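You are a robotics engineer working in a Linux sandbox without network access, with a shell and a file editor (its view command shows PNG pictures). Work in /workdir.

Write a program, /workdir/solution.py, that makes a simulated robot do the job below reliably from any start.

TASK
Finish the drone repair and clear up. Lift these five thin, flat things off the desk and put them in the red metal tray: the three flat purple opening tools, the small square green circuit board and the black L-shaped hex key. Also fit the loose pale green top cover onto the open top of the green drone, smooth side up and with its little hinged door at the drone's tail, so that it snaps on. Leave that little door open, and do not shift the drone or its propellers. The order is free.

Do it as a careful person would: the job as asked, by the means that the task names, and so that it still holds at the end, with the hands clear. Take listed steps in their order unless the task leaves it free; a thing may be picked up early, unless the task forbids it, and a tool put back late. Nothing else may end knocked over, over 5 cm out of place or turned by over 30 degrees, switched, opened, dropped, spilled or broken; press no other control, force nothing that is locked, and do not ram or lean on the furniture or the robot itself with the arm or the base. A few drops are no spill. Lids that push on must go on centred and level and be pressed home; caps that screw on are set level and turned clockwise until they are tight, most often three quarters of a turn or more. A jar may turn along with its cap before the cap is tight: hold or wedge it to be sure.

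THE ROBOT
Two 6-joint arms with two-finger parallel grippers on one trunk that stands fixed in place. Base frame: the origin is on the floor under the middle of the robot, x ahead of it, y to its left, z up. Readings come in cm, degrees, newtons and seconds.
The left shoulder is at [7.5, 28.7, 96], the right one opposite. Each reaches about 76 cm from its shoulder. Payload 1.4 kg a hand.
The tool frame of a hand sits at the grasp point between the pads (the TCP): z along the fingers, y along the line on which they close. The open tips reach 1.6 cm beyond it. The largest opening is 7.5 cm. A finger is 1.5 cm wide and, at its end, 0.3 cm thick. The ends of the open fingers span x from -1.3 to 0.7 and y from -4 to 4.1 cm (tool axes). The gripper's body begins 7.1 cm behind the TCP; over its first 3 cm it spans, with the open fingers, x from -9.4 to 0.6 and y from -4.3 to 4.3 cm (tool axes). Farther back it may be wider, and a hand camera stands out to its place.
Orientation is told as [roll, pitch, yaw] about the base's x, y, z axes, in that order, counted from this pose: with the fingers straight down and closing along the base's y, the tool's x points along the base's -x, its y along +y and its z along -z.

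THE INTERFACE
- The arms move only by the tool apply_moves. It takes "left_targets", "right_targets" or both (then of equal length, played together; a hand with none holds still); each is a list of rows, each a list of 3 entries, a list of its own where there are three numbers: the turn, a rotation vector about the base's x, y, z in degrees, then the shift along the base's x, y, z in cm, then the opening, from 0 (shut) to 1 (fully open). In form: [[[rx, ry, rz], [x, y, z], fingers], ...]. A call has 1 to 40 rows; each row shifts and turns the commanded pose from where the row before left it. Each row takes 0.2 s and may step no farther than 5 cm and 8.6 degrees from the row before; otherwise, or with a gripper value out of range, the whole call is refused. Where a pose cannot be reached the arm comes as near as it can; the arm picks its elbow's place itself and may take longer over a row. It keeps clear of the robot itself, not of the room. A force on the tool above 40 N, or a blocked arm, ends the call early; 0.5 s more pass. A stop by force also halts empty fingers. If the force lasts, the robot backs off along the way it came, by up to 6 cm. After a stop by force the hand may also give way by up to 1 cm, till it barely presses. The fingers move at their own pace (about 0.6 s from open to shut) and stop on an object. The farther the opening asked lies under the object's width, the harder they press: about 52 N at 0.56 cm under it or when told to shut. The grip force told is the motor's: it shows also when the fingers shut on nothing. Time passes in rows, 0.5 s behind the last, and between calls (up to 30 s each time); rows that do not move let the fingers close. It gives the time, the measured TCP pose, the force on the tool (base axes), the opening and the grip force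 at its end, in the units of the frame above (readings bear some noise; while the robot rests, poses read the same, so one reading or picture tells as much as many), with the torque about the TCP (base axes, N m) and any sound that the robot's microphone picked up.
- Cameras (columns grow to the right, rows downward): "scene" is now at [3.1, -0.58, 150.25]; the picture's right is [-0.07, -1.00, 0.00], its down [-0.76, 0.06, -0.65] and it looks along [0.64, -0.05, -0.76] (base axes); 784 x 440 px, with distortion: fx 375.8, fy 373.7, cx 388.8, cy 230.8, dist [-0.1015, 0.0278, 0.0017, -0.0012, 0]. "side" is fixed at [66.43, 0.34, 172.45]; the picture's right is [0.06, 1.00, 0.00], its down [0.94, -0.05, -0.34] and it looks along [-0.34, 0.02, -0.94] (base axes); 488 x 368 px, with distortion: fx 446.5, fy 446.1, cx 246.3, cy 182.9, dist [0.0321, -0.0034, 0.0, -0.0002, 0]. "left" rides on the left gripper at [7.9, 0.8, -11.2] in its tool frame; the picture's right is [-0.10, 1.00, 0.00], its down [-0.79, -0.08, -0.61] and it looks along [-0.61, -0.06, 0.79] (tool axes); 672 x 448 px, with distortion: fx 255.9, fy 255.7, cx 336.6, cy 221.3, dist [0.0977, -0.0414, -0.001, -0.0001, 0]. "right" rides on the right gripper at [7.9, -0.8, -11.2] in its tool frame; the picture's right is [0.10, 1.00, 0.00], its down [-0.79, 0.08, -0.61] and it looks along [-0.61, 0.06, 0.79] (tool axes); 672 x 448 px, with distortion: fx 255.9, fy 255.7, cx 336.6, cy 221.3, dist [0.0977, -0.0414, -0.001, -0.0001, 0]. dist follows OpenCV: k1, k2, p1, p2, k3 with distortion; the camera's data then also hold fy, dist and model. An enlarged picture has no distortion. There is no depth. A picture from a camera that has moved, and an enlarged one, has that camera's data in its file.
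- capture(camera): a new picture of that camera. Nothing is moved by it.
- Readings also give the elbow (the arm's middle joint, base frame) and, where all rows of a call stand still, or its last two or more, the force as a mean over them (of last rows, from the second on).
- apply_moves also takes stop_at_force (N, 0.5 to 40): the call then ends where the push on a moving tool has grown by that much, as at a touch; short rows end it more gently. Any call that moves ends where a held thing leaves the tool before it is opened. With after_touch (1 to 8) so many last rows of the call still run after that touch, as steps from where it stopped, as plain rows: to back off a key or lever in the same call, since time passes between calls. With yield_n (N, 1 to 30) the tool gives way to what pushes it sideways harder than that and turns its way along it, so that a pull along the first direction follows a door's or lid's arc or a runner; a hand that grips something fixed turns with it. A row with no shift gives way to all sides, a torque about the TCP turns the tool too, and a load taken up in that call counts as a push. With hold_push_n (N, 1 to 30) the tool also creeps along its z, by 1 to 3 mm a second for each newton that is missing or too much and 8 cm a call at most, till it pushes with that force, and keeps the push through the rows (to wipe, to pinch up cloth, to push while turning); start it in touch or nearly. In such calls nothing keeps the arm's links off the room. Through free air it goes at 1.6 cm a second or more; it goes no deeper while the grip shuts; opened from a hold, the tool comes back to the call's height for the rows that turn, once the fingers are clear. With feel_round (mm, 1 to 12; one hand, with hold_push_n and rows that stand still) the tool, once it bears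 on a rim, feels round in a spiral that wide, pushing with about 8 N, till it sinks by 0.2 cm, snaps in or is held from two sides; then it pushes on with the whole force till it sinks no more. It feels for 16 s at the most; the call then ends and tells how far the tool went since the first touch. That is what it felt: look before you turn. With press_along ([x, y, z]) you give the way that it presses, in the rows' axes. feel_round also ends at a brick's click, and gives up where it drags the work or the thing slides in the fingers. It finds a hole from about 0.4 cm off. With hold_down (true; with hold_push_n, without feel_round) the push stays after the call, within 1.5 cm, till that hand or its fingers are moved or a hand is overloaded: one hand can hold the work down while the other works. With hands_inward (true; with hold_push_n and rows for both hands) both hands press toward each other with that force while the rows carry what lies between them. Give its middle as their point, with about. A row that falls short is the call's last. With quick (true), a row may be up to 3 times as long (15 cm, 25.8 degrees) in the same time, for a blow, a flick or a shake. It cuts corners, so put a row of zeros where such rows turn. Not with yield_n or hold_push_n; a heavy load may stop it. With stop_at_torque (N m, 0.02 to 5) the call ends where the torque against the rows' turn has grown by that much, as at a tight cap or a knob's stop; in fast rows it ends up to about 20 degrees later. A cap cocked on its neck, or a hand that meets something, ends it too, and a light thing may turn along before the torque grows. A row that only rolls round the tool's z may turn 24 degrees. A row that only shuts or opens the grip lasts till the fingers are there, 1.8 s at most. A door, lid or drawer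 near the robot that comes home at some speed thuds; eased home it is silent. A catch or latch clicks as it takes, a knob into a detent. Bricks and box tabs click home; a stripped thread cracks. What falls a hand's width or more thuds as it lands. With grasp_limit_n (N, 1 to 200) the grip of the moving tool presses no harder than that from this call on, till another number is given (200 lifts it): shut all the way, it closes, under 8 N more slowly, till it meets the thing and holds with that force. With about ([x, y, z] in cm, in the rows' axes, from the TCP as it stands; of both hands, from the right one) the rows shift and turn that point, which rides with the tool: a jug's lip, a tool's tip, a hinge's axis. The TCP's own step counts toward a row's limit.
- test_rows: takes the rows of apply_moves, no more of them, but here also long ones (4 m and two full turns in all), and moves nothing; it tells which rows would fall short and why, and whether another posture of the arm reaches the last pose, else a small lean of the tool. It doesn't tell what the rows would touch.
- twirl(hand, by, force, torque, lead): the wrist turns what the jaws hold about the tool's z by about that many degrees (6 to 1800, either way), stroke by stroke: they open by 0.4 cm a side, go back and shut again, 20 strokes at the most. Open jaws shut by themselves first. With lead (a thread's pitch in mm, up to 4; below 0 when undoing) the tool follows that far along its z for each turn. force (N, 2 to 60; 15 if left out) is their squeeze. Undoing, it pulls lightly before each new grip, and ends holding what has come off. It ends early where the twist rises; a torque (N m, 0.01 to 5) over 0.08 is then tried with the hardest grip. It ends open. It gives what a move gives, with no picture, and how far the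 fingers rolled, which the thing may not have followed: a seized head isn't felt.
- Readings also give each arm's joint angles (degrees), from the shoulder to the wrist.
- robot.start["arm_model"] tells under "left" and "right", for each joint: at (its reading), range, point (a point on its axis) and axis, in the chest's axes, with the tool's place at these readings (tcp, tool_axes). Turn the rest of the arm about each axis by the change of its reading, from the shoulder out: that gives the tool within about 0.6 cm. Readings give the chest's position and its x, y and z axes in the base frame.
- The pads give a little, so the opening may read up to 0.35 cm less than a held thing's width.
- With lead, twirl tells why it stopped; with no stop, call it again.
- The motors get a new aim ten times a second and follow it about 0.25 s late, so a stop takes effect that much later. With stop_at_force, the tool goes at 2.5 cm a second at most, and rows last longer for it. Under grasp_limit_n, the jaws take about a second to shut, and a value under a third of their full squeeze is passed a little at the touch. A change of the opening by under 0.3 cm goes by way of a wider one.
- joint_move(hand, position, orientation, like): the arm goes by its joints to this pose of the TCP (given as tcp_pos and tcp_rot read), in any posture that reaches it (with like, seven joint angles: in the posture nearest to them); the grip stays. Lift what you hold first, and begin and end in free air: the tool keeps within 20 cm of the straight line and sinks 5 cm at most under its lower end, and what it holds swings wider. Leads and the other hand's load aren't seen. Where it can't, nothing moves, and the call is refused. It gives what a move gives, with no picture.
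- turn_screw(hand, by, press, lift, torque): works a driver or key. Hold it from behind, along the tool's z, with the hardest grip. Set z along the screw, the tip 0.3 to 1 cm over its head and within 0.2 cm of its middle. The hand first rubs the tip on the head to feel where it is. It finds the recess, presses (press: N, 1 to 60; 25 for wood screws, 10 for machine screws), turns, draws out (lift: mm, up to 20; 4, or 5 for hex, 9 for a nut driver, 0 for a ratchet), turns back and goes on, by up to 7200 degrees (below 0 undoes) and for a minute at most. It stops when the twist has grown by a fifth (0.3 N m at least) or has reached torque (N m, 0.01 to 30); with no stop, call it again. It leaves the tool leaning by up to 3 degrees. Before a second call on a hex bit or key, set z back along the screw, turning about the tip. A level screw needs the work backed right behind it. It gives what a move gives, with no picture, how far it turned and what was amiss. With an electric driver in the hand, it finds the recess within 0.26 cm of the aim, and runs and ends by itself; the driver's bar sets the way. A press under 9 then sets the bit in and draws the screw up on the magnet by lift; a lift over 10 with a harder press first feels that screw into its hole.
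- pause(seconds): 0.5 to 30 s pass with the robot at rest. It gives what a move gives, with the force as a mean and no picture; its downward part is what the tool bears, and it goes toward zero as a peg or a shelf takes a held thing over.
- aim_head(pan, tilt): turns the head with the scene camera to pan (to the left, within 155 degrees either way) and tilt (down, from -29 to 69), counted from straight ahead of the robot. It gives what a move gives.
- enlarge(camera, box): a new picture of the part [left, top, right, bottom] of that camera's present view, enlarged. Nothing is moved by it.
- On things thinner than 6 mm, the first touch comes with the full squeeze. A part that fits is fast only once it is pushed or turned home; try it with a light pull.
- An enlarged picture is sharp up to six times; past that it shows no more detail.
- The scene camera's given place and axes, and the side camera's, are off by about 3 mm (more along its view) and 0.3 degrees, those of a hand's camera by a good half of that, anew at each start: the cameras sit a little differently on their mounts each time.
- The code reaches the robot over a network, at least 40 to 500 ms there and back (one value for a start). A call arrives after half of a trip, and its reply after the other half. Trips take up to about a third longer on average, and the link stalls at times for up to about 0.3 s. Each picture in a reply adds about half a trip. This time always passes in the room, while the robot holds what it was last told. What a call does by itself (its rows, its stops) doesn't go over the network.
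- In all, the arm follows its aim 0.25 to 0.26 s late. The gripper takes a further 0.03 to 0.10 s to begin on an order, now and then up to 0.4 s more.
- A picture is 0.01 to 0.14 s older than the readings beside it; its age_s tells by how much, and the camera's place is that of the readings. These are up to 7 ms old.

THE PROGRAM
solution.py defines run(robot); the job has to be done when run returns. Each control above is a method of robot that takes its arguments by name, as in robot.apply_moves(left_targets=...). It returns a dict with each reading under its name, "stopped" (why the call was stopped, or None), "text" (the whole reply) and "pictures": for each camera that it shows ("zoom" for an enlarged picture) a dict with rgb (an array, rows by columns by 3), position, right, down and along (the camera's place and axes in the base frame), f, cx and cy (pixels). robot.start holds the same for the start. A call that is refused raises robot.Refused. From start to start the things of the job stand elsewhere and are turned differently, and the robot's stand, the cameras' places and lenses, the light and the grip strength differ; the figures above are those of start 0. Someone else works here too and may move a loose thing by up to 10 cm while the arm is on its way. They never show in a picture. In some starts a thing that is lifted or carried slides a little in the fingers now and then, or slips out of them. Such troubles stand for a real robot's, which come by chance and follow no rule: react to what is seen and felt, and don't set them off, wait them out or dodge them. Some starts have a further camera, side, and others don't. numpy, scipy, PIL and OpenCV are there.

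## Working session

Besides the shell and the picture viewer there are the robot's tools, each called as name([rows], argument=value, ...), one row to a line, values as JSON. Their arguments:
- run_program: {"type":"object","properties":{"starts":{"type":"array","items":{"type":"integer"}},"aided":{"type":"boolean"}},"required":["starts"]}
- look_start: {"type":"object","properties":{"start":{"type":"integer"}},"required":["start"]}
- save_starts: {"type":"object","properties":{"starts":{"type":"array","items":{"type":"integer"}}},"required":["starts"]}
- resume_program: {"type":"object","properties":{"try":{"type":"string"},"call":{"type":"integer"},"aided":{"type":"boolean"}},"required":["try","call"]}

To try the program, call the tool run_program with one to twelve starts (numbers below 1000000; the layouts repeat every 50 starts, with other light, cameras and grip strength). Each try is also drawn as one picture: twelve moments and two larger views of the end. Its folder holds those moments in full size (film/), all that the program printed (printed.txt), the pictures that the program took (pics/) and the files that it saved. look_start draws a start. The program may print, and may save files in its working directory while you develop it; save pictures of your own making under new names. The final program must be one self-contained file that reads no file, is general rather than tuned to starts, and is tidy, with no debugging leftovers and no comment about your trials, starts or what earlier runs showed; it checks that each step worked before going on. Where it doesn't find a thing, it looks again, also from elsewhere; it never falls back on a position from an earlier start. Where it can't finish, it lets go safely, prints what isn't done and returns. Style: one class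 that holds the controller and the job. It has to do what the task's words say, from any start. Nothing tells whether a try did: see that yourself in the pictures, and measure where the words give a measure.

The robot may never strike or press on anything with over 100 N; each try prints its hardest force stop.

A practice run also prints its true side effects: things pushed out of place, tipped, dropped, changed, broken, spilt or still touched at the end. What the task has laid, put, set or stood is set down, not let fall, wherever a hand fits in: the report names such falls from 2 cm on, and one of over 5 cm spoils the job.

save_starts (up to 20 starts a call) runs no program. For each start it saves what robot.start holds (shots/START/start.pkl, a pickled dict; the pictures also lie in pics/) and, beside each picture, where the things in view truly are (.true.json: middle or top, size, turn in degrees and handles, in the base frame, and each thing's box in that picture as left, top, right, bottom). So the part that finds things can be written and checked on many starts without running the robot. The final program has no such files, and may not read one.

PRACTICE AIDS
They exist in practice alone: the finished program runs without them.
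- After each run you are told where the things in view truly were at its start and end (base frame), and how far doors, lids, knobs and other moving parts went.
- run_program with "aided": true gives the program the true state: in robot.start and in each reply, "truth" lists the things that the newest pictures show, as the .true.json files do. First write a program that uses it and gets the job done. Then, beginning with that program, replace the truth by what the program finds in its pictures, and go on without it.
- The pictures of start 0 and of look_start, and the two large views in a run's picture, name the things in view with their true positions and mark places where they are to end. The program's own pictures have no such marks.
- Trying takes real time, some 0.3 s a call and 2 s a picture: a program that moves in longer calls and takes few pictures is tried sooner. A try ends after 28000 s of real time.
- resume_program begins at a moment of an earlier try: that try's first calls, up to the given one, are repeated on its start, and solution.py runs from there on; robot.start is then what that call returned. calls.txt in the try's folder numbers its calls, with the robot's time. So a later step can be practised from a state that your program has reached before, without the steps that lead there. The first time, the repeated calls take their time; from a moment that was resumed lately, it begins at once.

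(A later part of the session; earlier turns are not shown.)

```bash
cd /workdir && ls && wc -l src/*.py && cat src/a_head.py src/b_cam.py
```

```text
__pycache__
base.py
base2.py
dev.py
ed.py
fitm.py
geo.py
kin.py
lst.py
m.py
mk.sh
mont.py
pics
refit.py
runs
shots
sm.py
solution.py
src
start0
sv.py
t1.py
t10.py
t11.py
t12.py
t13.py
t14.py
t15.py
t16.py
t17.py
t18.py
t2.py
t3.py
t4.py
t5.py
t6.py
t7.py
t8.py
t9.py
tmp
vis.py
x1.py
x10.py
x2.py
x3.py
x4.py
x5.py
x6.py
x7.py
x8.py
x9.py
xbase.py
xdbg.py
zv.py
   83 src/a_head.py
  140 src/b_cam.py
  211 src/c_shapes.py
   94 src/d_things.py
   84 src/e_arm.py
  227 src/f_plan.py
  564 src/g_job.py
 1403 total
"""Fit the top cover on the drone and clear five flat things from the desk into the red tray.

The head camera maps the desk. The hands find their true pose on that map by the
grain of the wood, which makes up for the error in the joints' readings.
Lengths are in cm, angles in degrees, and poses are 4 x 4 matrices.
"""
import re
from itertools import product
from types import SimpleNamespace

import cv2
import numpy as np
from scipy.ndimage import gaussian_filter1d
from scipy.optimize import least_squares, minimize
from scipy.spatial.transform import Rotation

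DESK = 75.0                                   # height of the desk
MAP_CORNER = np.array([74.0, 58.0])           # far left corner of the map
MAP_SHAPE = (1000, 2320)
MAP_CELL = 0.05
WOOD = np.array([140.0, 115.0, 85.0])         # the colour that the desk is balanced to
DOWN = np.diag([-1.0, 1.0, -1.0])             # tool axes with the fingers straight down


def changed(record, **fields):
    return SimpleNamespace(**{**vars(record), **fields})


# ---------------------------------------------------------------- poses

def pose(position=(0, 0, 0), turn=np.eye(3)):
    matrix = np.eye(4)
    matrix[:3, :3], matrix[:3, 3] = turn, position
    return matrix


def euler(axes, angles):
    return Rotation.from_euler(axes, angles, degrees=True).as_matrix()


def flat_pose(x, y, yaw, z=DESK):
    return pose((x, y, z), euler("z", yaw))


def apply(matrix, points):
    return np.asarray(points, float) @ matrix[:3, :3].T + matrix[:3, 3]


def inverse(matrix):
    return pose(-matrix[:3, :3].T @ matrix[:3, 3], matrix[:3, :3].T)


def turn_vector(turn):
    return Rotation.from_matrix(turn).as_rotvec(degrees=True)


def yaw_of(matrix):
    return np.degrees(np.arctan2(matrix[1, 0], matrix[0, 0]))


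def wrap(angle, period=360):
    return (angle + period / 2) % period - period / 2


def nudged(matrix, step):
    """The pose shifted by step[:3] and turned by step[3:] about its own origin."""
    turn = Rotation.from_rotvec(step[3:], degrees=True).as_matrix()
    return pose(matrix[:3, 3] + step[:3], turn @ matrix[:3, :3])


def raised(matrix, height):
    return pose((0, 0, height)) @ matrix


def difference(goal, now):
    """The step that nudged() needs to get from now to goal."""
    return np.r_[goal[:3, 3] - now[:3, 3], turn_vector(goal[:3, :3] @ now[:3, :3].T)]


def distance(goal, now):
    """How far apart two poses are, ten degrees counting as a cm."""
    return np.linalg.norm(difference(goal, now) * [1, 1, 1, 0.1, 0.1, 0.1])


# ---------------------------------------------------------------- cameras

def make_view(picture):
    axes = Rotation.from_matrix(np.array([picture["right"], picture["down"], picture["along"]]).T)
    lens = np.array([[picture["f"], 0, picture["cx"]],
                     [0, picture.get("fy", picture["f"]), picture["cy"]], [0, 0, 1.0]])
    return SimpleNamespace(rgb=np.asarray(picture["rgb"], np.float32), lens=lens, hidden=None, on_red=False,
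                           pose=pose(picture["position"], axes.as_matrix()),
                           dist=np.array(picture.get("dist", np.zeros(5)), float))


def project(view, points):
    local = apply(inverse(view.pose), points)
    depth = np.maximum(local[..., 2], 1e-3)
    x, y = local[..., 0] / depth, local[..., 1] / depth
    k1, k2, p1, p2 = view.dist[:4]
    r2 = np.minimum(x * x + y * y, 2.6)
    radial = 1 + k1 * r2 + k2 * r2 * r2
    x, y = (x * radial + 2 * p1 * x * y + p2 * (r2 + 2 * x * x),
            y * radial + p1 * (r2 + 2 * y * y) + 2 * p2 * x * y)
    return np.stack([view.lens[0, 0] * x + view.lens[0, 2], view.lens[1, 1] * y + view.lens[1, 2]], -1)


def sight_lines(view, pixels):
    flat = cv2.undistortPoints(np.asarray(pixels, float).reshape(-1, 1, 2), view.lens, view.dist)
    return np.c_[flat.reshape(-1, 2), np.ones(len(flat))]


def on_plane(camera, lines, height=DESK):
    rays = lines @ camera[:3, :3].T
    return camera[:3, 3] + rays * ((height - camera[2, 3]) / rays[:, 2])[:, None]


def to_world(view, pixels, height=DESK):
    return on_plane(view.pose, sight_lines(view, pixels), height)


def top_view(views, corner, shape, cell, height=DESK):
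    """Views from one place, redrawn as one that looks straight down; far is up and left is left."""
    eye = views[0].pose[:3, 3]
    focal = (eye[2] - height) / cell
    lens = np.array([[focal, 0, (corner[1] - eye[1]) / cell], [0, focal, (corner[0] - eye[0]) / cell], [0, 0, 1]])
    rows, columns = np.meshgrid(np.arange(1.5, shape[0], 4), np.arange(1.5, shape[1], 4), indexing="ij")
    grid = np.stack([corner[0] - cell * rows, corner[1] - cell * columns, np.full_like(rows, height)], -1)
    total, weights = np.zeros((*shape, 3), np.float32), np.zeros(shape, np.float32)
    for view in views:
        source = cv2.resize(project(view, grid).astype(np.float32), shape[::-1])
        u, v = source[..., 0], source[..., 1]
        high, wide = view.rgb.shape[:2]
        weight = np.clip(np.minimum(np.minimum(u, wide - 2 - u), np.minimum(v, high - 2 - v)) - 1, 0, 40) ** 2
        if view.hidden is not None:
            weight *= cv2.remap(view.hidden, source, None, cv2.INTER_NEAREST) == 0
        total += cv2.remap(view.rgb, source, None, cv2.INTER_CUBIC) * weight[..., None]
        weights += weight
    rgb = np.maximum(total / np.maximum(weights, 1e-6)[..., None], 0)
    return SimpleNamespace(rgb=rgb, seen=weights > 0, lens=lens, dist=np.zeros(5), cell=cell, hidden=None,
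                           on_red=False, pose=pose(eye, [[0, -1, 0], [-1, 0, 0], [0, 0, -1]]))


def patch(views, centre, radius, cell, height=DESK):
    size = 4 * round(radius / cell / 2)
    return top_view(views, np.asarray(centre[:2]) + size * cell / 2, (size, size), cell, height)


def sample(image, pixels):
    pixels = np.asarray(pixels, np.float32)
    values = cv2.remap(image, pixels.reshape(len(pixels), -1, 2), None, cv2.INTER_LINEAR, borderValue=np.nan)
    return values.reshape(pixels.shape[:-1] + image.shape[2:])


def hiding(view, solids):
    """A copy of the view in which convex solids, given by points, are blanked out."""
    hidden = np.zeros(view.rgb.shape[:2], np.uint8) if view.hidden is None else view.hidden.copy()
    for solid in solids:
        pixels = project(view, solid).clip(-9000, 9000).round().astype(np.int32)
        cv2.fillConvexPoly(hidden, cv2.convexHull(pixels), 1)
    return changed(view, hidden=hidden)


def grain(rgb):
    grey = np.log(cv2.cvtColor(rgb, cv2.COLOR_RGB2GRAY) + 8)
    return np.clip(cv2.GaussianBlur(grey, (0, 0), 1.0) - cv2.GaussianBlur(grey, (0, 0), 4), -0.1, 0.1)


def match_grain(view, chart, search, stride, half=24):
    """Pairs of pixels in the view and places on the desk that show the same grain."""
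    ahead = to_world(view, [[view.lens[0, 2], view.lens[1, 2] * 0.7]])[0]
    top = patch([view], ahead, 18, MAP_CELL)
    texture = grain(top.rgb)
    offset = np.round(project(chart, to_world(top, [[0, 0]]))[0]).astype(int)
    here, there = [], []
    for row in range(half + 4, len(texture) - half - 4, stride):
        for column in range(half + 4, len(texture) - half - 4, stride):
            box = np.s_[row - half:row + half, column - half:column + half]
            u, v = offset + (column, row) - half - search
            reach = 2 * (half + search)
            window = chart.grain[max(v, 0):max(v + reach, 0), max(u, 0):max(u + reach, 0)]
            if not top.seen[box].all() or min(window.shape) < 2 * half + 4:
                continue
            score = cv2.matchTemplate(window, texture[box], cv2.TM_CCOEFF_NORMED)
            _, best, _, (i, j) = cv2.minMaxLoc(score)
            if best > 0.3 and 0 < j < score.shape[0] - 1 and 0 < i < score.shape[1] - 1:
                sides = np.array([[score[j, i - 1], score[j - 1, i]], [score[j, i + 1], score[j + 1, i]]])
                fine = 0.5 * (sides[0] - sides[1]) / (sides.sum(0) - 2 * best - 1e-9)
                there.append(np.array([max(u, 0) + i, max(v, 0) + j]) + fine + half)
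                here.append((column, row))
    if len(here) < 8:
        return np.zeros((0, 2)), np.zeros((0, 3))
    return project(view, to_world(top, here)), to_world(chart, there)


def locate(view, chart, stride, searches=((60, 0.15), (6, 0.05))):
    """The view's true pose and the gain that matches its colours to the map, or None."""
    guess, view = view.pose, changed(view)
    for search, tolerance in searches:
        pixels, places = match_grain(view, chart, search, stride)
        good = np.zeros(0, bool)
        if len(pixels):
            lines = sight_lines(view, pixels)
            good = cv2.findHomography(lines[:, :2], places[:, :2], cv2.RANSAC, tolerance, maxIters=5000)[1].ravel() > 0
        if good.sum() < 14:
            return None
        start = view.pose
        fit = least_squares(lambda step: (on_plane(nudged(start, step), lines[good]) - places[good])[:, :2].ravel(),
                            np.zeros(6), loss="soft_l1", f_scale=0.02)
        view.pose = nudged(start, fit.x)
    if fit.fun.std() > 0.04 or np.linalg.norm(difference(view.pose, guess)[3:]) > 10:
        return None
    ratio = sample(chart.rgb, project(chart, places[good])) / (sample(view.rgb, pixels[good]) + 1)
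    return view.pose, np.nanmedian(ratio, axis=0).astype(np.float32)


def make_chart(views):
    chart = top_view(views, MAP_CORNER, MAP_SHAPE, MAP_CELL)
    chart.rgb *= (WOOD / np.median(chart.rgb[340:660:4, ::4].reshape(-1, 3), axis=0)).astype(np.float32)
    chart.grain = grain(chart.rgb)
    chart.hidden = cv2.dilate(np.uint8(~chart.seen), np.ones((5, 5)))
    return chart
```

```bash
cd /workdir && cat src/c_shapes.py src/d_things.py
```

```text
# ---------------------------------------------------------------- shapes
# The drone and its cover are described with x toward the nose, y to the left and z above the desk.

DRONE_RIM = [
    [(-6.01, -3.26, 2.7), (-4.48, -3.34, 2.8), (-3.47, -2.32, 3.11), (0.42, -2.35, 3.12)],
    [(2.9, -3.14, 3.36), (4.14, -2.99, 3.51), (5.37, -2.84, 3.51), (6.05, -2.47, 3.5), (6.71, -1.8, 3.55),
     (6.81, -1.14, 3.54), (6.9, 1.0, 3.55), (6.67, 1.94, 3.58), (6.04, 2.64, 3.57), (5.47, 2.96, 3.57),
     (4.18, 3.16, 3.48), (2.93, 3.33, 3.33)],
    [(0.39, 2.6, 3.11), (-1.37, 2.31, 3.11), (-3.38, 2.27, 3.11), (-4.44, 3.33, 2.83), (-5.78, 3.24, 2.74)],
    [(-5.46, 1.92, 3.29), (-5.51, -1.78, 3.31)]]
DRONE_ARMS = [[(2.1, 3.3, 3.1), (4.2, 8.4, 3.5)], [(2.1, -3.3, 3.1), (4.2, -8.4, 3.5)],
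              [(-4.7, 3.9, 1.6), (-8.4, 8.8, 1.7)], [(-4.5, -3.9, 1.6), (-8.2, -8.9, 1.7)]]
DRONE_MOTORS = [[(4.35, 8.8, 4.7), (4.4, 9.0, 0.3)], [(4.35, -8.8, 4.7), (4.4, -9.0, 0.3)],
                [(-8.57, 8.95, 2.6), (-8.57, 8.95, 1.7)], [(-8.32, -9.17, 2.6), (-8.32, -9.17, 1.7)]]
DRONE_BLADES = [[(4.5, 9.2, 5.1), (1.5, 4.8, 5.0)], [(4.7, 8.3, 5.3), (1.1, 4.1, 5.2)],
                [(4.3, -8.6, 5.2), (9.3, -8.0, 5.1)], [(4.9, -9.3, 5.2), (4.8, -14.5, 5.1)],
                [(-8.0, 9.2, 3.1), (-7.6, 3.7, 3.0)], [(-8.7, 8.6, 3.1), (-10.7, 3.9, 3.1)],
                [(-8.4, -9.0, 3.1), (-3.0, -9.6, 3.0)], [(-8.0, -9.9, 3.1), (-9.2, -15.0, 3.0)]]
COVER_EDGE = [
    [(-5.79, -2.05, 0.48), (-4.85, -3.42, 0.1), (-3.74, -3.44, 0.1), (-2.53, -2.34, 0.27), (-1.32, -2.34, 0.21),
     (-0.33, -2.53, 0.2), (0.76, -3.56, 0.14), (2.56, -3.47, 0.06), (4.2, -3.06, 0.12), (5.79, -2.19, 0.25),
     (6.26, -1.0, 0.33), (6.24, 0.69, 0.4), (6.05, 2.3, 0.42), (4.97, 3.15, 0.4), (2.6, 3.48, 0.37),
     (0.8, 3.5, 0.42), (-0.18, 2.54, 0.37)],
    [(-0.01, 3.17, 0.45), (-2.43, 3.23, 0.48), (-3.74, 4.51, 0.49), (-5.25, 4.4, 0.46)]]
COVER_DOOR = [[(-6.01, 2.38, 1.48), (-6.59, 2.55, 1.53), (-8.41, 2.51, 1.67), (-8.65, 2.35, 1.62),
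               (-8.49, -1.6, 1.54), (-8.36, -2.11, 1.45), (-6.57, -1.91, 1.38), (-6.13, -1.82, 1.36)]]
TRAY_HALF = np.array([6.15, 4.94])            # to the middle of the rim
TRAY_HEIGHT = 3.35
TRAY_FLOOR = 0.2
TRAY_RIM = [[(a * x, a * y, TRAY_HEIGHT) for x, y in side] for a in (1, -1)
            for side in (((TRAY_HALF[0], -4), (TRAY_HALF[0], 4)), ((5.2, TRAY_HALF[1]), (-5.2, TRAY_HALF[1])))]


def trace(lines, step=0.25):
    """Points along polylines, and the direction of the line at each."""
    points, directions = [], []
    for line in lines:
        line = np.array(line, float)
        for start, span in zip(line, np.diff(line, axis=0)):
            length = np.linalg.norm(span)
            count = max(1, round(length / step))
            points += [start + span * (i + 0.5) / count for i in range(count)]
            directions += [span / length] * count
    return np.array(points), np.array(directions)


def slab(xs, ys, zs, step=0.5):
    """Points that fill a box."""
    axes = [np.linspace(low, high, 1 + int(np.ceil((high - low) / step))) for low, high in (xs, ys, zs)]
    return np.stack(np.meshgrid(*axes, indexing="ij"), -1).reshape(-1, 3)


def colours(rgb, on_red=False):
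    """Masks of the colours that matter, in a picture balanced to the wood. The tray dims them."""
    r, g, b = np.moveaxis(np.log(cv2.GaussianBlur(rgb, (0, 0), 1.0).clip(0) + 5), -1, 0)
    dark = (np.maximum(r, g) < 4.0) & (g - r > -0.4)
    thin = cv2.morphologyEx(b - r, cv2.MORPH_TOPHAT, np.ones((11, 11), np.uint8))
    return {"steel": (thin > 0.14) & (g - r > -0.7) & (b - g < 0.1),
            "pale": (g - r > 0.02) & (g - r < 0.24) & (b - g < -0.1) & (g > 4.0),
            "green": (g - r > -0.03) & (b - g < -0.02) & (on_red | (g > 3.5)),
            "purple": (g - r < -0.2) & (b - g > 0.08) & (r > (3.2 if on_red else 3.6)),
            "red": (g - r < -0.55) & (b - g < 0.08) & (r > 3.4),
            "blue": (b - r > 0.3) & (g > r),
            "wood": (np.abs(g - r + 0.2) < 0.1) & (np.abs(b - g + 0.3) < 0.12) & (r > 4.2),
            "grey": dark | (np.abs(g - r) < 0.17) & (np.abs(b - g) < 0.19),
            "dark": dark}


def greenness(rgb):
    return rgb[..., 1] - 0.82 * rgb[..., 0]


def whiteness(rgb):
    return 0.5 * np.ascontiguousarray(rgb[..., 2])


def best_match(top, layers, yaws, radius):
    """The flat pose at which points agree best with colour masks; layers are (colour, points, weight)."""
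    height = top.pose[2, 3] - top.lens[0, 0] * top.cell
    half = int(radius / top.cell)
    best = (-np.inf, None)
    for yaw in yaws:
        kernels = {colour: np.zeros((2 * half + 1, 2 * half + 1), np.float32) for colour, _, _ in layers}
        for colour, points, weight in layers:
            cells = np.round(half - (points @ euler("z", yaw).T)[:, :2] / top.cell).astype(int)
            np.add.at(kernels[colour], (cells[:, 0], cells[:, 1]), weight / len(cells))
        score = sum(cv2.filter2D(top.masks[colour], -1, kernel, borderType=cv2.BORDER_CONSTANT)
                    for colour, kernel in kernels.items())
        _, value, _, pixel = cv2.minMaxLoc(score)
        if value > best[0]:
            best = (value, flat_pose(*to_world(top, [pixel], height)[0, :2], yaw))
    return best


def colour_masks(view, centre, radius, height, shrink=3):
    """Soft colour masks of a part of the desk as seen from above, in cells of shrink mm."""
    fine = patch([view], centre, radius, 0.1, DESK + height)
    seen = cv2.erode(np.uint8(fine.seen), np.ones((3, 3), np.uint8)) > 0
    masks = {colour: cv2.GaussianBlur((mask & seen).astype(np.float32), (0, 0), 0.55 * shrink + 0.3)
             for colour, mask in dict(colours(fine.rgb, view.on_red), seen=seen).items()}
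    return SimpleNamespace(lens=fine.lens / [[shrink], [shrink], [1]], dist=fine.dist, pose=fine.pose, cell=0.1 * shrink,
                           masks={colour: mask[::shrink, ::shrink].copy() for colour, mask in masks.items()})


def find_line(view, image, points, directions, reach, ridge):
    """Where a ridge or a falling edge crosses each point's normal: pixel, normal in 1/cm, strength."""
    pixels = project(view, points)
    along = project(view, points + 0.05 * directions) - pixels
    along /= np.linalg.norm(along, axis=1, keepdims=True) + 1e-9
    normal = np.c_[-along[:, 1], along[:, 0]]
    scale = view.lens[0, 0] / apply(inverse(view.pose), points)[:, 2:]
    steps = np.arange(-reach - 0.1, reach + 0.105, 0.01)
    across = pixels[:, None] + (normal * scale)[:, None] * steps[:, None]
    profile = np.mean([sample(image, across + (side * along * scale)[:, None]) for side in (-0.06, 0, 0.06)], 0)
    if ridge:
        response = -40 * gaussian_filter1d(profile, 4, order=2, mode="nearest")
    else:
        response = -7.5 * gaussian_filter1d(profile, 3, order=1, mode="nearest")
    response = np.nan_to_num(response)[:, 10:-10]
    peak, strength = response.argmax(1), response.max(1)
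    strength[(peak == 0) | (peak == response.shape[1] - 1) | np.isnan(profile).any(1)] = 0
    return pixels + normal * scale * steps[10:-10][peak, None], normal / scale, strength


def fit_lines(views, lines, feature, ridge, guess, stiffness, reaches=(0.5, 0.3, 0.15, 0.1)):
    """Fit the pose of polylines to the views. Also gives the share of them that the pictures bear out."""
    model, model_directions = trace(lines)
    images = [feature(view.rgb) if view.hidden is None else np.where(view.hidden, np.float32("nan"), feature(view.rgb))
              for view in views]
    step = np.zeros(6)
    for reach in reaches:
        now = nudged(guess, step)
        points, directions = apply(now, model), model_directions @ now[:3, :3].T
        found, expected = [], 0
        for view, image in zip(views, images):
            pixels, normals, strength = find_line(view, image, points, directions, reach, ridge)
            sight = view.pose[:3, 3] - points
            facing = np.sum(np.cross(directions, now[:3, 2]) * sight, 1) / np.linalg.norm(sight, axis=1)
            shown = (ridge | (facing > -0.35)) & ~np.isnan(sample(image, project(view, points)))
            use = shown & (strength > 3)
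            found.append((view, model[use], pixels[use], normals[use]))
            expected += shown.sum()

        def misses(trial):
            moved = nudged(guess, trial)
            return np.concatenate([np.sum((project(view, apply(moved, part)) - pixels) * normals, 1)
                                   for view, part, pixels, normals in found])

        def cost(trial):
            soft = max(0.025, reach / 5)
            miss = misses(trial) / soft
            return np.r_[soft * np.sign(miss) * np.sqrt(np.log1p(miss ** 2)), trial * stiffness]

        step = least_squares(cost, step, max_nfev=15).x
    return nudged(guess, step), np.sum(np.abs(misses(step)) < 0.06) / max(expected, 40)


ON_DESK = np.array([0.01, 0.01, 2, 0.3, 0.3, 0.002])       # stiffness of a fit, per cm and per degree
NEARLY_LEVEL = np.array([0.01, 0.01, 0.1, 0.02, 0.02, 0.002])


def fit_drone(views, guess, stiffness=ON_DESK, **more):
    return fit_lines(views, DRONE_RIM, greenness, True, guess, stiffness, **more)


def fit_cover(views, guess, stiffness=ON_DESK, **more):
    return fit_lines(views, COVER_EDGE + COVER_DOOR, greenness, False, guess, stiffness, **more)


def find_drone(view, centre, radius):
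    top = colour_masks(view, centre, radius, 3.0)
    inside = slab((-4.5, 5.5), (-1.5, 1.5), (0, 0))
    beside = np.r_[slab((-2.5, 0), (4.5, 7), (0, 0)), slab((-2.5, 0), (-7, -4.5), (0, 0)), slab((9, 10), (-3, 3), (0, 0))]
    layers = [("pale", trace(DRONE_RIM + DRONE_ARMS)[0], 1), ("pale", np.r_[inside, beside], -1),
              ("dark", inside, 0.4)]
    guess = best_match(top, layers, range(0, 360, 4), 13)[1]
    return max((fit_drone([view], guess @ flat_pose(0, 0, yaw, 0)) for yaw in (0, -3, 3, 180)), key=lambda fit: fit[1])


def arms_shown(view, drone):
    """The share of the drone's arms in view that are seen where its pose puts them."""
    pixels = project(view, apply(drone, trace(DRONE_ARMS, 0.1)[0]))
    pale = sample(np.where(view.hidden, np.float32("nan"), np.float32(colours(view.rgb)["green"])), pixels)
    return np.nansum(pale) / max(np.isfinite(pale).sum(), 30)


def find_cover(view, centre, radius, height=0.0):
    top = colour_masks(view, centre, radius, height + 0.5)
    points, directions = trace(COVER_EDGE + COVER_DOOR)
    outward = np.cross(directions, (0, 0, 1))
    layers = [("pale", np.r_[points - 0.4 * outward, slab((-7, 5), (-1.5, 1.5), (0, 0))], 1),
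              ("pale", points + 0.6 * outward, -1)]
    score, guess = best_match(top, layers, range(0, 360, 5), 11)
    found, share = fit_cover([view], raised(guess, height))
    return found, share * (score > 0.5)


def fit_tray(view, guess):
    return fit_lines([view], TRAY_RIM, whiteness, True, guess, ON_DESK, (0.9, 0.5, 0.2, 0.1))


def find_tray(view, centre, radius):
    top = colour_masks(view, centre, radius, TRAY_HEIGHT)
    rim = trace(TRAY_RIM)[0]
    layers = [("red", np.r_[rim * 0.88, slab((-5, 5), (-4, 4), (0, 0), 1.0)], 1), ("red", rim, -0.6),
              ("red", rim * 1.6, -0.3)]
    score, guess = best_match(top, layers, range(0, 180, 4), 13)
    found, share = fit_tray(view, guess)
    return found, share * (score > 0.3)


# ---------------------------------------------------------------- the flat things
# Each has a colour, the outline of that colour, any further part, and places to pinch it:
# x, y, the direction square to the pinch, and the width there.

def flat_thing(colour, height, outline, pinches, blade=()):
    corners = np.array(outline, np.float32)
    grid = slab((-6, 6), (-4, 4), (0, 0), 0.1)
    depth = np.array([cv2.pointPolygonTest(corners, (float(x), float(y)), True) for x, y, _ in grid])
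    steel = slab(*blade, (0, 0), 0.3) if blade else np.zeros((0, 3))
    return SimpleNamespace(colour=colour, height=height, pinches=pinches, blade=steel,
                           inside=grid[(depth > 0.04) & (depth < 0.55)][::3], around=grid[np.abs(depth + 0.35) < 0.1][::3],
                           body=np.r_[trace([np.c_[np.r_[corners, corners[:1]], np.zeros(len(corners) + 1)]], 0.5)[0],
                                      np.c_[corners, np.zeros(len(corners))], grid[depth > 0.6][::53], steel[::2]])


THINGS = {
    "hex key": flat_thing("steel", 0.5, [(4.75, 3.35), (4.25, 3.35), (4.25, 0.7), (3.8, 0.25), (-4.75, 0.25), (-4.75, -0.25),
                                   (4.05, -0.25), (4.75, 0.45)],
                          [(1.0, 0, 0, 0.5), (-0.4, 0, 0, 0.5), (2.0, 0, 0, 0.5)]),
    "wedge": flat_thing("purple", 0.4, [(4.25, 0.27), (-1.8, 0.82), (-3.0, 0.75), (-4.27, 0.43), (-4.15, -1.02), (4.3, -0.27)],
                        [(-2.5, 0, 0, 1.65), (-2.0, 0, 0, 1.65), (-2.9, -0.05, 0, 1.65)]),
    "pry tool": flat_thing("purple", 0.4, [(4.35, 0), (3.7, 0.38), (-3.7, 0.38), (-4.35, 0), (-3.7, -0.38), (3.7, -0.38)],
                           [(0, 0, 0, 0.75), (1.3, 0, 0, 0.75), (-1.3, 0, 0, 0.75)]),
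    "case opener": flat_thing("purple", 0.4, [(3.2, 1.07), (-0.85, 1.07), (-0.85, -1.07), (3.55, -1.07)],
                              [(0.6, 0, 0, 2.15), (1.6, 0, 0, 2.15)], blade=((-3.6, -1.0), (-0.6, 0.6))),
    "board": flat_thing("green", 0.3, [(2.4, 2.2), (-2.4, 2.2), (-2.4, -2.2), (2.4, -2.2)],
                        [(0, 0, 0, 4.4), (0, 0, 90, 4.8)]),
}
THINGS["cover"] = SimpleNamespace(height=1.3, pinches=[(-1.52, 0.4, 0, 5.4)],
                                  body=np.r_[trace(COVER_EDGE + COVER_DOOR, 0.5)[0], slab((-6, 5), (-1.5, 1.5), (1, 1), 0.8)])
OVER = pose(turn=np.diag([1.0, -1.0, -1.0]))               # turns a flat thing on its back


def better(*fits):
    """Of pairs of a pose and its score, the best."""
    return max(fits, key=lambda fit: fit[1])


def on_desk(place):
    return place[2, 3] < DESK + 1.5


def laid_flat(place, height):
    return flat_pose(*place[:2, 3], yaw_of(place), height) @ (OVER if place[2, 2] < 0 else np.eye(4))


def thing_layers(name):
    thing = THINGS[name]
    layers = [(thing.colour, thing.inside, 1.0), (thing.colour, thing.around, -1.0)]
    if len(thing.blade):
        return [(colour, points, 0.85 * weight) for colour, points, weight in layers] + [("grey", thing.blade, 0.15)]
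    if name == "hex key":                                  # its short arm tells it from tweezers and cables
        return [(colour, points[part], 0.5 * weight) for colour, points, weight in layers
                for part in (points[:, 1] > 0.8, points[:, 1] <= 0.8)]
    return layers


def fit_thing(name, view, guess, visible=0.3):
    """Refine the pose of a thing. Also gives how well it matches (1 at best), if such a share is visible."""
    if name == "cover":
        return fit_cover([view], guess, NEARLY_LEVEL)
    height = guess[2, 3] - DESK + 0.3
    top, layers = colour_masks(view, guess[:3, 3], 8, height, 1), thing_layers(name)

    def placed(step):
        return nudged(guess, np.r_[step[:2], 0, 0, 0, 10 * step[2]])

    def misfit(step):
        total = weights = 0
        for colour, points, weight in layers:
            pixels = project(top, apply(raised(placed(step), 0.3), points))
            total += weight * np.nan_to_num(sample(top.masks[colour], pixels)).mean()
            weights += abs(weight) * np.nan_to_num(sample(top.masks["seen"], pixels)).mean() / 2
        return -total / max(weights, visible) + 0.01 * np.sum(step ** 2)

    fit = minimize(misfit, np.zeros(3), method="Nelder-Mead",
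                   options={"initial_simplex": np.r_[np.zeros((1, 3)), 0.25 * np.eye(3)], "xatol": 0.01})
    return placed(fit.x), -fit.fun


def find_thing(name, view, centre, radius, height=0.0):
    """Search for a thing; a flat one may lie either way up."""
    if name == "cover":
        return find_cover(view, centre, radius, height)
    top = colour_masks(view, centre, radius, height + 0.3, 2)
    symmetric = name in ("board", "pry tool")
    fits = []
    for side in (np.eye(4),) if symmetric else (np.eye(4), OVER):
        layers = [(colour, apply(side, points), weight) for colour, points, weight in thing_layers(name)]
        guess = best_match(top, layers, range(0, 180 if symmetric else 360, 6), 6.5)[1]
        fits.append(fit_thing(name, view, raised(guess, height) @ side, 0.8))
    return better(*fits)
```

```bash
cd /workdir && cat src/e_arm.py src/f_plan.py
```

```text
# ---------------------------------------------------------------- arms

LEAST_BEND = 52                                            # of the elbow; a straighter arm is unsteady


def make_arm(start, hand):
    model, chest = start["arm_model"][hand], np.array(start["chest position"])
    axes = np.array(model["axis"], float)
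    used = np.linalg.norm(axes, axis=1) > 0.5
    tool = Rotation.from_matrix(np.array(model["tool_axes"]).T).as_matrix()
    ranges = np.array(model["range"], float)[used]
    ranges[2, 0] = LEAST_BEND - 12
    return SimpleNamespace(used=used, at=np.array(model["at"])[used], range=ranges,
                           points=np.array(model["point"])[used] + chest, tool=pose(model["tcp"] + chest, tool),
                           axes=axes[used] / np.linalg.norm(axes[used], axis=1, keepdims=True))


def forward(arm, joints):
    """Tool poses for rows of joint angles, and each joint's axis and a point on it."""
    joints = np.atleast_2d(joints)
    chain, axes, points = np.tile(np.eye(4), (len(joints), 1, 1)), [], []
    for angles, at, axis, point in zip(joints.T, arm.at, arm.axes, arm.points):
        axes.append(chain[:, :3, :3] @ axis)
        points.append(chain[:, :3, :3] @ point + chain[:, :3, 3])
        link = np.tile(np.eye(4), (len(joints), 1, 1))
        link[:, :3, :3] = Rotation.from_rotvec((angles - at)[:, None] * axis, degrees=True).as_matrix()
        link[:, :3, 3] = point - link[:, :3, :3] @ point
        chain = chain @ link
    return chain @ arm.tool, np.stack(axes, 1), np.stack(points, 1)


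def solve(arm, goals, near=None, margin=3.0):
    """Joint angles for tool poses, and which of them are within reach."""
    goals = np.reshape(goals, (-1, 4, 4))
    if near is None:
        bearing = np.degrees(np.arctan2(goals[:, 1, 3] - arm.points[0, 1], goals[:, 0, 3] - arm.points[0, 0]))
        yaw = np.degrees(np.arctan2(-goals[:, 0, 1], goals[:, 1, 1]))
        joints = np.tile([0, 45, 75, 50, 90, 0.0], (len(goals), 1))
        joints[:, 0] = arm.axes[0, 2] * bearing
        joints[:, 5] = np.clip(-arm.axes[0, 2] * wrap(yaw - bearing), -110, 110)
    else:
        joints = near + np.zeros((len(goals), 6))
    misses, busy = np.full(len(goals), np.inf), np.arange(len(goals))
    for count in range(30):
        tools, axes, points = forward(arm, joints[busy])
        turn = Rotation.from_matrix(goals[busy, :3, :3] @ tools[:, :3, :3].transpose(0, 2, 1)).as_rotvec()
        error = np.c_[goals[busy, :3, 3] - tools[:, :3, 3], 20 * turn]
        rates = np.concatenate([np.cross(axes, tools[:, None, :3, 3] - points), 20 * axes], 2)
        step = np.linalg.solve(rates @ rates.transpose(0, 2, 1) + np.eye(6), rates @ error[..., None])[..., 0]
        joints[busy] = np.clip(joints[busy] + np.degrees(step).clip(-20, 20), *(arm.range + (margin, -margin)).T)
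        miss = np.linalg.norm(error, axis=1)
        gaining = (miss > 0.003) & ((count < 6) | (miss < 0.97 * misses[busy]))
        misses[busy] = miss
        busy = busy[gaining]
        if not len(busy):
            break
    return joints, misses < 0.05


def calibrated(arm, sightings):
    """The arm with its joints' zeros set to fit pairs of read angles and true tool poses."""
    joints = np.array([angles for angles, _ in sightings])
    truth = np.array([tool for _, tool in sightings])

    def misses(offsets):
        tools = forward(arm, joints + offsets)[0]
        turns = turn_vector(truth[:, :3, :3] @ tools[:, :3, :3].transpose(0, 2, 1))
        return np.r_[(truth - tools)[:, :3, 3].ravel(), 0.3 * turns.ravel(), 0.2 * offsets]

    return changed(arm, at=arm.at - least_squares(misses, np.zeros(6)).x)


def route(arm, start, goal, pace):
    """Joint angles that take the tool along a straight line, easing in, at about so many cm a row."""
    end = solve(arm, goal, margin=0.5)[0][0]
    first = forward(arm, start)[0][0]
    step = difference(goal, first)
    count = int(np.ceil(max(np.linalg.norm(step[:3]) / pace, np.abs(end - start).max() / 6))) + 1
    shares = np.sin(np.linspace(0, np.pi / 2, count + 1)[1:, None])
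    joints = start + shares * (end - start)
    tools = forward(arm, joints)[0]
    tools[:, :3, 3] = first[:3, 3] + shares * step[:3]
    return solve(arm, tools, joints, 0.5)[0]

# ---------------------------------------------------------------- the gripper and the room it has

FULL_OPENING = 7.5
TIP = 1.6                                                  # from the TCP to the ends of the fingers
MARGINS = (0.1, 0.25, 0.45, 0.7, 1.1)                      # the grades in which room is measured
RELIEF_CELL = 0.1
DESK_FACE = 1.0                                            # how much of the desk's front face the map shows
WRIST = np.r_[slab((-9.4, 0.6), (-5.5, 5.5), (-7.1, -7.1), 1.5), slab((6.2, 9.6), (-3, 3), (-9.9, -9.9), 1.5),
              slab((11, 11), (-3, 3), (-11.7, -11.7), 1.5)]


def finger_points(shut, opening, swell=0.0):
    """What the finger on the tool's +y sweeps between two openings."""
    slices = []
    for up in (-swell, 0.4, 0.9, 1.5, 2.1, 2.8, 3.5, 4.3, 5.2, 6.2, 7.4, 8.7):
        outside = opening / 2 + np.interp(up, (0, 2.5, 4.5, 6.8), (0.3, 0.7, 1.5, 2.6))
        slices.append(slab((-0.5 - up - swell, 0.6 + swell), (shut / 2 - swell, outside + swell), (TIP - up, TIP - up),
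                           0.45 + up / 8))
    return np.vstack(slices)


def gripper_points(shut, opening):
    finger = finger_points(shut, opening)
    return np.r_[finger, finger * (1, -1, 1), WRIST]


def gripper_solids(tool, opening):
    """Convex parts of the gripper, a little swollen, as its camera sees them."""
    finger = finger_points(opening, opening, 0.2)
    parts = [finger[finger[:, 2] > -2], finger[finger[:, 2] < -1]]
    parts += [part * (1, -1, 1) for part in parts] + [slab((-9.4, 1.2), (-6, 6), (-13, -6.8), 3)]
    return [apply(tool, part) for part in parts]


def tool_pose(point, heading, tilt=0.0, skew=0.0):
    """The tool with its fingertips at a point: tilted about the pinch, camera side down, and skewed across it."""
    turn = euler("ZYX", (heading, -tilt, skew)) @ DOWN
    return pose(point - turn @ (np.clip(tilt / 30, -0.45, 0.45), 0, TIP), turn)


def cells_of(points):
    """Row and column of points in a relief."""
    cells = np.round((MAP_CORNER - points[..., :2]) / RELIEF_CELL).astype(int)
    return cells[..., 0].clip(0, MAP_SHAPE[0] // 2 - 1), cells[..., 1].clip(0, MAP_SHAPE[1] // 2 - 1)


def disc(radius):
    return cv2.getStructuringElement(cv2.MORPH_ELLIPSE, (2 * round(radius / RELIEF_CELL) + 1,) * 2)


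def relief_of(points, radius):
    """A map of heights above the desk, from the points that stand there."""
    relief = np.zeros((MAP_SHAPE[0] // 2, MAP_SHAPE[1] // 2), np.float32)
    cells, reach = cells_of(points), round(radius / RELIEF_CELL)
    np.maximum.at(relief, cells, points[:, 2] - DESK)
    box = tuple(slice(max(0, index.min() - reach), index.max() + reach + 1) for index in cells)
    relief[box] = cv2.dilate(relief[box], disc(radius))
    return relief


def drone_relief(drone, body=True):
    blades = np.array(DRONE_BLADES)
    middles = blades + np.diff(blades, axis=1) * [[0.1], [-0.25]]
    parts = [(trace(blades, 0.1)[0], 0.4, 0.2), (trace(middles, 0.1)[0], 0.75, 0.2),
             (trace(DRONE_MOTORS, 0.1)[0], 1.0, 0.6), (trace(DRONE_ARMS, 0.1)[0], 0.6, 0.4)]
    if body:
        parts += [(trace(DRONE_RIM, 0.1)[0], 0.5, 0.1), (slab((-5.8, 6.2), (-1.5, 1.5), (4, 4)), 1.2, 1.0)]
    return np.max([relief_of(apply(raised(drone, above), points), radius) for points, radius, above in parts], 0)


def tray_walls(tray):
    x, y = TRAY_HALF
    spans = [((-x, x), (side * y,) * 2) for side in (-1, 1)] + [((side * x,) * 2, (-y, y)) for side in (-1, 1)]
    return [apply(tray, np.r_[slab(xs, ys, (0.3, 0.3), 0.1), slab(xs, ys, (TRAY_HEIGHT,) * 2, 0.1)]) for xs, ys in spans]


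def inside_tray(view, tray):
    """The view with all blanked out but the inside of the tray."""
    opening = hiding(changed(view, hidden=None), [apply(tray, slab((-6, 6), (-4.8, 4.8), (TRAY_HEIGHT,) * 2, 2))])
    return changed(view, hidden=view.hidden | (1 - opening.hidden), on_red=True)


def outside_tray(view, tray):
    return hiding(view, [apply(tray, slab((-6.4, 6.4), (-5.2, 5.2), (0, TRAY_HEIGHT), 4))])


def in_tray(tray, points):
    return (np.abs(apply(inverse(tray), points)[..., :2]) < TRAY_HALF).all(-1)


def study_desk(chart):
    """The x of the desk's front edge, and a relief of the large things that stand at the back."""
    masks = colours(chart.rgb[::2, ::2])
    edge = MAP_CORNER[0] - RELIEF_CELL * np.flatnonzero(masks["wood"][:, 60:-60].mean(1) > 0.4).max() + DESK_FACE
    relief = np.zeros(masks["wood"].shape, np.float32)
    for colour, height in (("blue", 0.6), ("grey", 2.6)):
        solid = cv2.morphologyEx(masks[colour].astype(np.uint8), cv2.MORPH_CLOSE, disc(0.3))
        relief[cv2.morphologyEx(solid, cv2.MORPH_OPEN, disc(3.0)) > 0] = height
    relief[cells_of(np.array([edge + 3, 0]))[0]:] = 0
    return edge, relief


def ceilings(relief, margins=MARGINS):
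    """For each margin, the heights that a point must stay above to keep it."""
    grown = [cv2.dilate(relief, disc(margin)) for margin in margins]
    return [np.where(heights > 0, DESK + heights + margin, -np.inf) for heights, margin in zip(grown, margins)]


def carried(poses, points):
    poses = np.asarray(poses)
    return points @ poses[:, :3, :3].transpose(0, 2, 1) + poses[:, None, :3, 3]


def room(levels, poses, points):
    """For each pose, the widest margin that its points keep; 0 where they would touch."""
    places = carried(poses, points)
    cells = cells_of(places)
    return np.max([margin * (places[..., 2] > level[cells]).all(1) for margin, level in zip(MARGINS, levels)], 0)


def tightness(margin):
    return np.where(margin > 0, 0.5 / np.maximum(margin, 0.1), np.inf)


# ---------------------------------------------------------------- planning

HOVER = 4.8                                                # height for looking and for carrying
TILTS = (-15, 0, 10, 20, 30)


def heading_of(place, direction):
    along = place[:3, :3] @ euler("z", direction)[:, 0]
    return np.degrees(np.arctan2(along[1], along[0]))


def within_reach(arm, tools):
    """Which poses the arm reaches, and can also rise from."""
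    joints, good = solve(arm, tools)
    if good.any():
        joints, risen = solve(arm, raised(tools[good], HOVER), joints[good])
        good[good] = risen & (joints[:, 2] > LEAST_BEND)
    return good


def over(arm, point):
    """The most upright pose in which an arm reaches a point with its fingertips."""
    bearing = np.degrees(np.arctan2(*(point - arm.points[0])[1::-1]))
    tools = np.array([tool_pose(point, bearing, tilt) for tilt in (0, 10, 20, 30, 40)])
    return tools[np.r_[within_reach(arm, tools)[:-1], True].argmax()]


def pinch_options(name, place, arm, levels, edge, failed=()):
    """Ways to pinch a thing where it lies, the best first; holds that have failed come later."""
    options = []
    for rank, (x, y, direction, width) in enumerate(THINGS[name].pinches):
        point = np.r_[apply(place, (x, y, 0))[:2], max(place[2, 3], DESK)]
        skews = (0,) if width > 2.5 else np.array([0, 1, -1]) * min(9, 7 / width)
        ways = list(product(heading_of(place, direction) + np.array([0, 180]), TILTS, skews))
        lead = (THINGS[name].height / 4, 0, 0)             # the fingers widen away from the camera
        tools = np.array([tool_pose(point - euler("z", way[0]) @ lead, *way) for way in ways])
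        reached = within_reach(arm, tools)
        for slack in (1.8, 1.1):
            opening = width + slack
            tips = carried(tools, np.array([(0, side * opening / 2, TIP) for side in (-1, 1)]))
            overhang = np.clip(edge + 0.5 - tips[..., 0], 0, 1)
            overhang[tips[..., 2] > tips[:, ::-1, 2] + 0.1] *= 0.3     # the higher finger cannot catch on the edge
            costs = (0.2 * rank + 0.9 / slack + tightness(room(levels, tools, gripper_points(width, opening)))
                     + 6 * overhang.sum(1) + [(tilt / 25) ** 2 + 0.8 * bool(skew) for _, tilt, skew in ways])
            options += [SimpleNamespace(cost=cost + sum(distance(inverse(tool) @ place, hold) < 0.7 for hold in failed),
                                        tool=tool, width=width, opening=opening, shift=None)
                        for cost, tool, good in zip(costs, tools, reached) if good and cost < 8]
    return sorted(options, key=lambda option: option.cost)


def slide_option(name, place, arm, relief, edge):
    """The best way to draw a thing into the open with the fingertips pressed on it, or None."""
    thing, levels = THINGS[name], ceilings(relief)
    gaps = RELIEF_CELL * cv2.distanceTransform(np.uint8(relief == 0), cv2.DIST_L2, 5)
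    body = apply(place, thing.body)
    x, y, direction, width = thing.pinches[0]
    point = apply(place, (x, y, 0)) + (0, 0, thing.height)
    shifts = [euler("z", angle) @ (length, 0, 0) for angle in range(0, 360, 20) for length in (2.5, 4, 6, 9)]

    def trouble(shift):
        crowding = [np.mean(np.exp(-gaps[cells_of(body + share * shift)] / 0.6)) for share in (0, 0.2, 0.4, 0.7, 1)]
        end = body + shift
        return (30 * max(crowding) + 10 * np.mean(crowding) + max(0, 3.5 - gaps[cells_of(end)].min())
                + 0.5 * max(0, np.linalg.norm((point + shift - arm.points[0])[:2]) - 50)
                + 2 * max(0, edge + 1.5 - end[:, 0].min()) + 0.1 * np.linalg.norm(shift))

    ways = list(product(range(0, 360, 30), (*TILTS, 40)))
    tools = np.array([tool_pose(point, heading_of(place, direction) + turn, tilt) for turn, tilt in ways])
    apart = [turn in (90, 270) or turn in (0, 180) and width > 2.5 for turn, _ in ways]
    openings = np.where(apart, 1.5 if width > 2.5 else 2.2, 0.3)   # tips apart along the thing keep it from turning
    awkward = np.where(within_reach(arm, tools), [(tilt / 25) ** 2 for _, tilt in ways] + (openings < 1), np.inf)
    for shift in sorted(shifts, key=trouble)[:10]:
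        costs = np.where(within_reach(arm, pose(shift) @ tools), awkward, np.inf)
        for opening in set(openings):
            chosen, points = openings == opening, gripper_points(opening, opening)
            costs[chosen] += tightness(np.min([room(levels, pose(share * shift) @ tools[chosen], points)
                                               for share in (0, 0.3, 0.6, 1)], 0))
        if costs.min() < 8:
            return SimpleNamespace(tool=tools[costs.argmin()], opening=openings[costs.argmin()], shift=shift)
    return None


def berths_in(tray, arm, headings=range(0, 360, 15), step=1.0):
    """The poses with the fingertips on the tray's floor that the arm reaches."""
    points = apply(tray, slab((-3.5, 3.5), (-2.5, 2.5), (TRAY_FLOOR, TRAY_FLOOR), step))
    upright = np.array([tool_pose(np.zeros(3), heading, tilt) for heading in headings for tilt in (*TILTS, 40)])
    tools = np.concatenate([pose(point) @ upright for point in points])
    return tools[within_reach(arm, tools)]


def best_berth(name, hold, berths, costs, tray, levels, pile):
    """The cost and the tool pose at which to let go of a thing that is held in a given way."""
    points = np.r_[apply(hold, THINGS[name].body), [(0, 0, TIP)]]
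    places = carried(berths, points)
    below = pile[cells_of(places)]
    lifts = (DESK + TRAY_FLOOR + below - places[..., 2]).max(1)
    lean = np.degrees(np.arccos(np.abs((berths @ hold)[:, 2, 2]).clip(0, 1)))
    tools = berths.copy()
    tools[:, 2, 3] += lifts
    costs = costs + tightness(room(levels, tools, points)) + (lean / 15) ** 2 + 3 * below.mean(1) + below.max(1)
    costs[(lean > 24) | ~in_tray(tray, places).all(1)] = np.inf
    return (costs.min(), tools[costs.argmin()]) if len(costs) else (np.inf, None)
```

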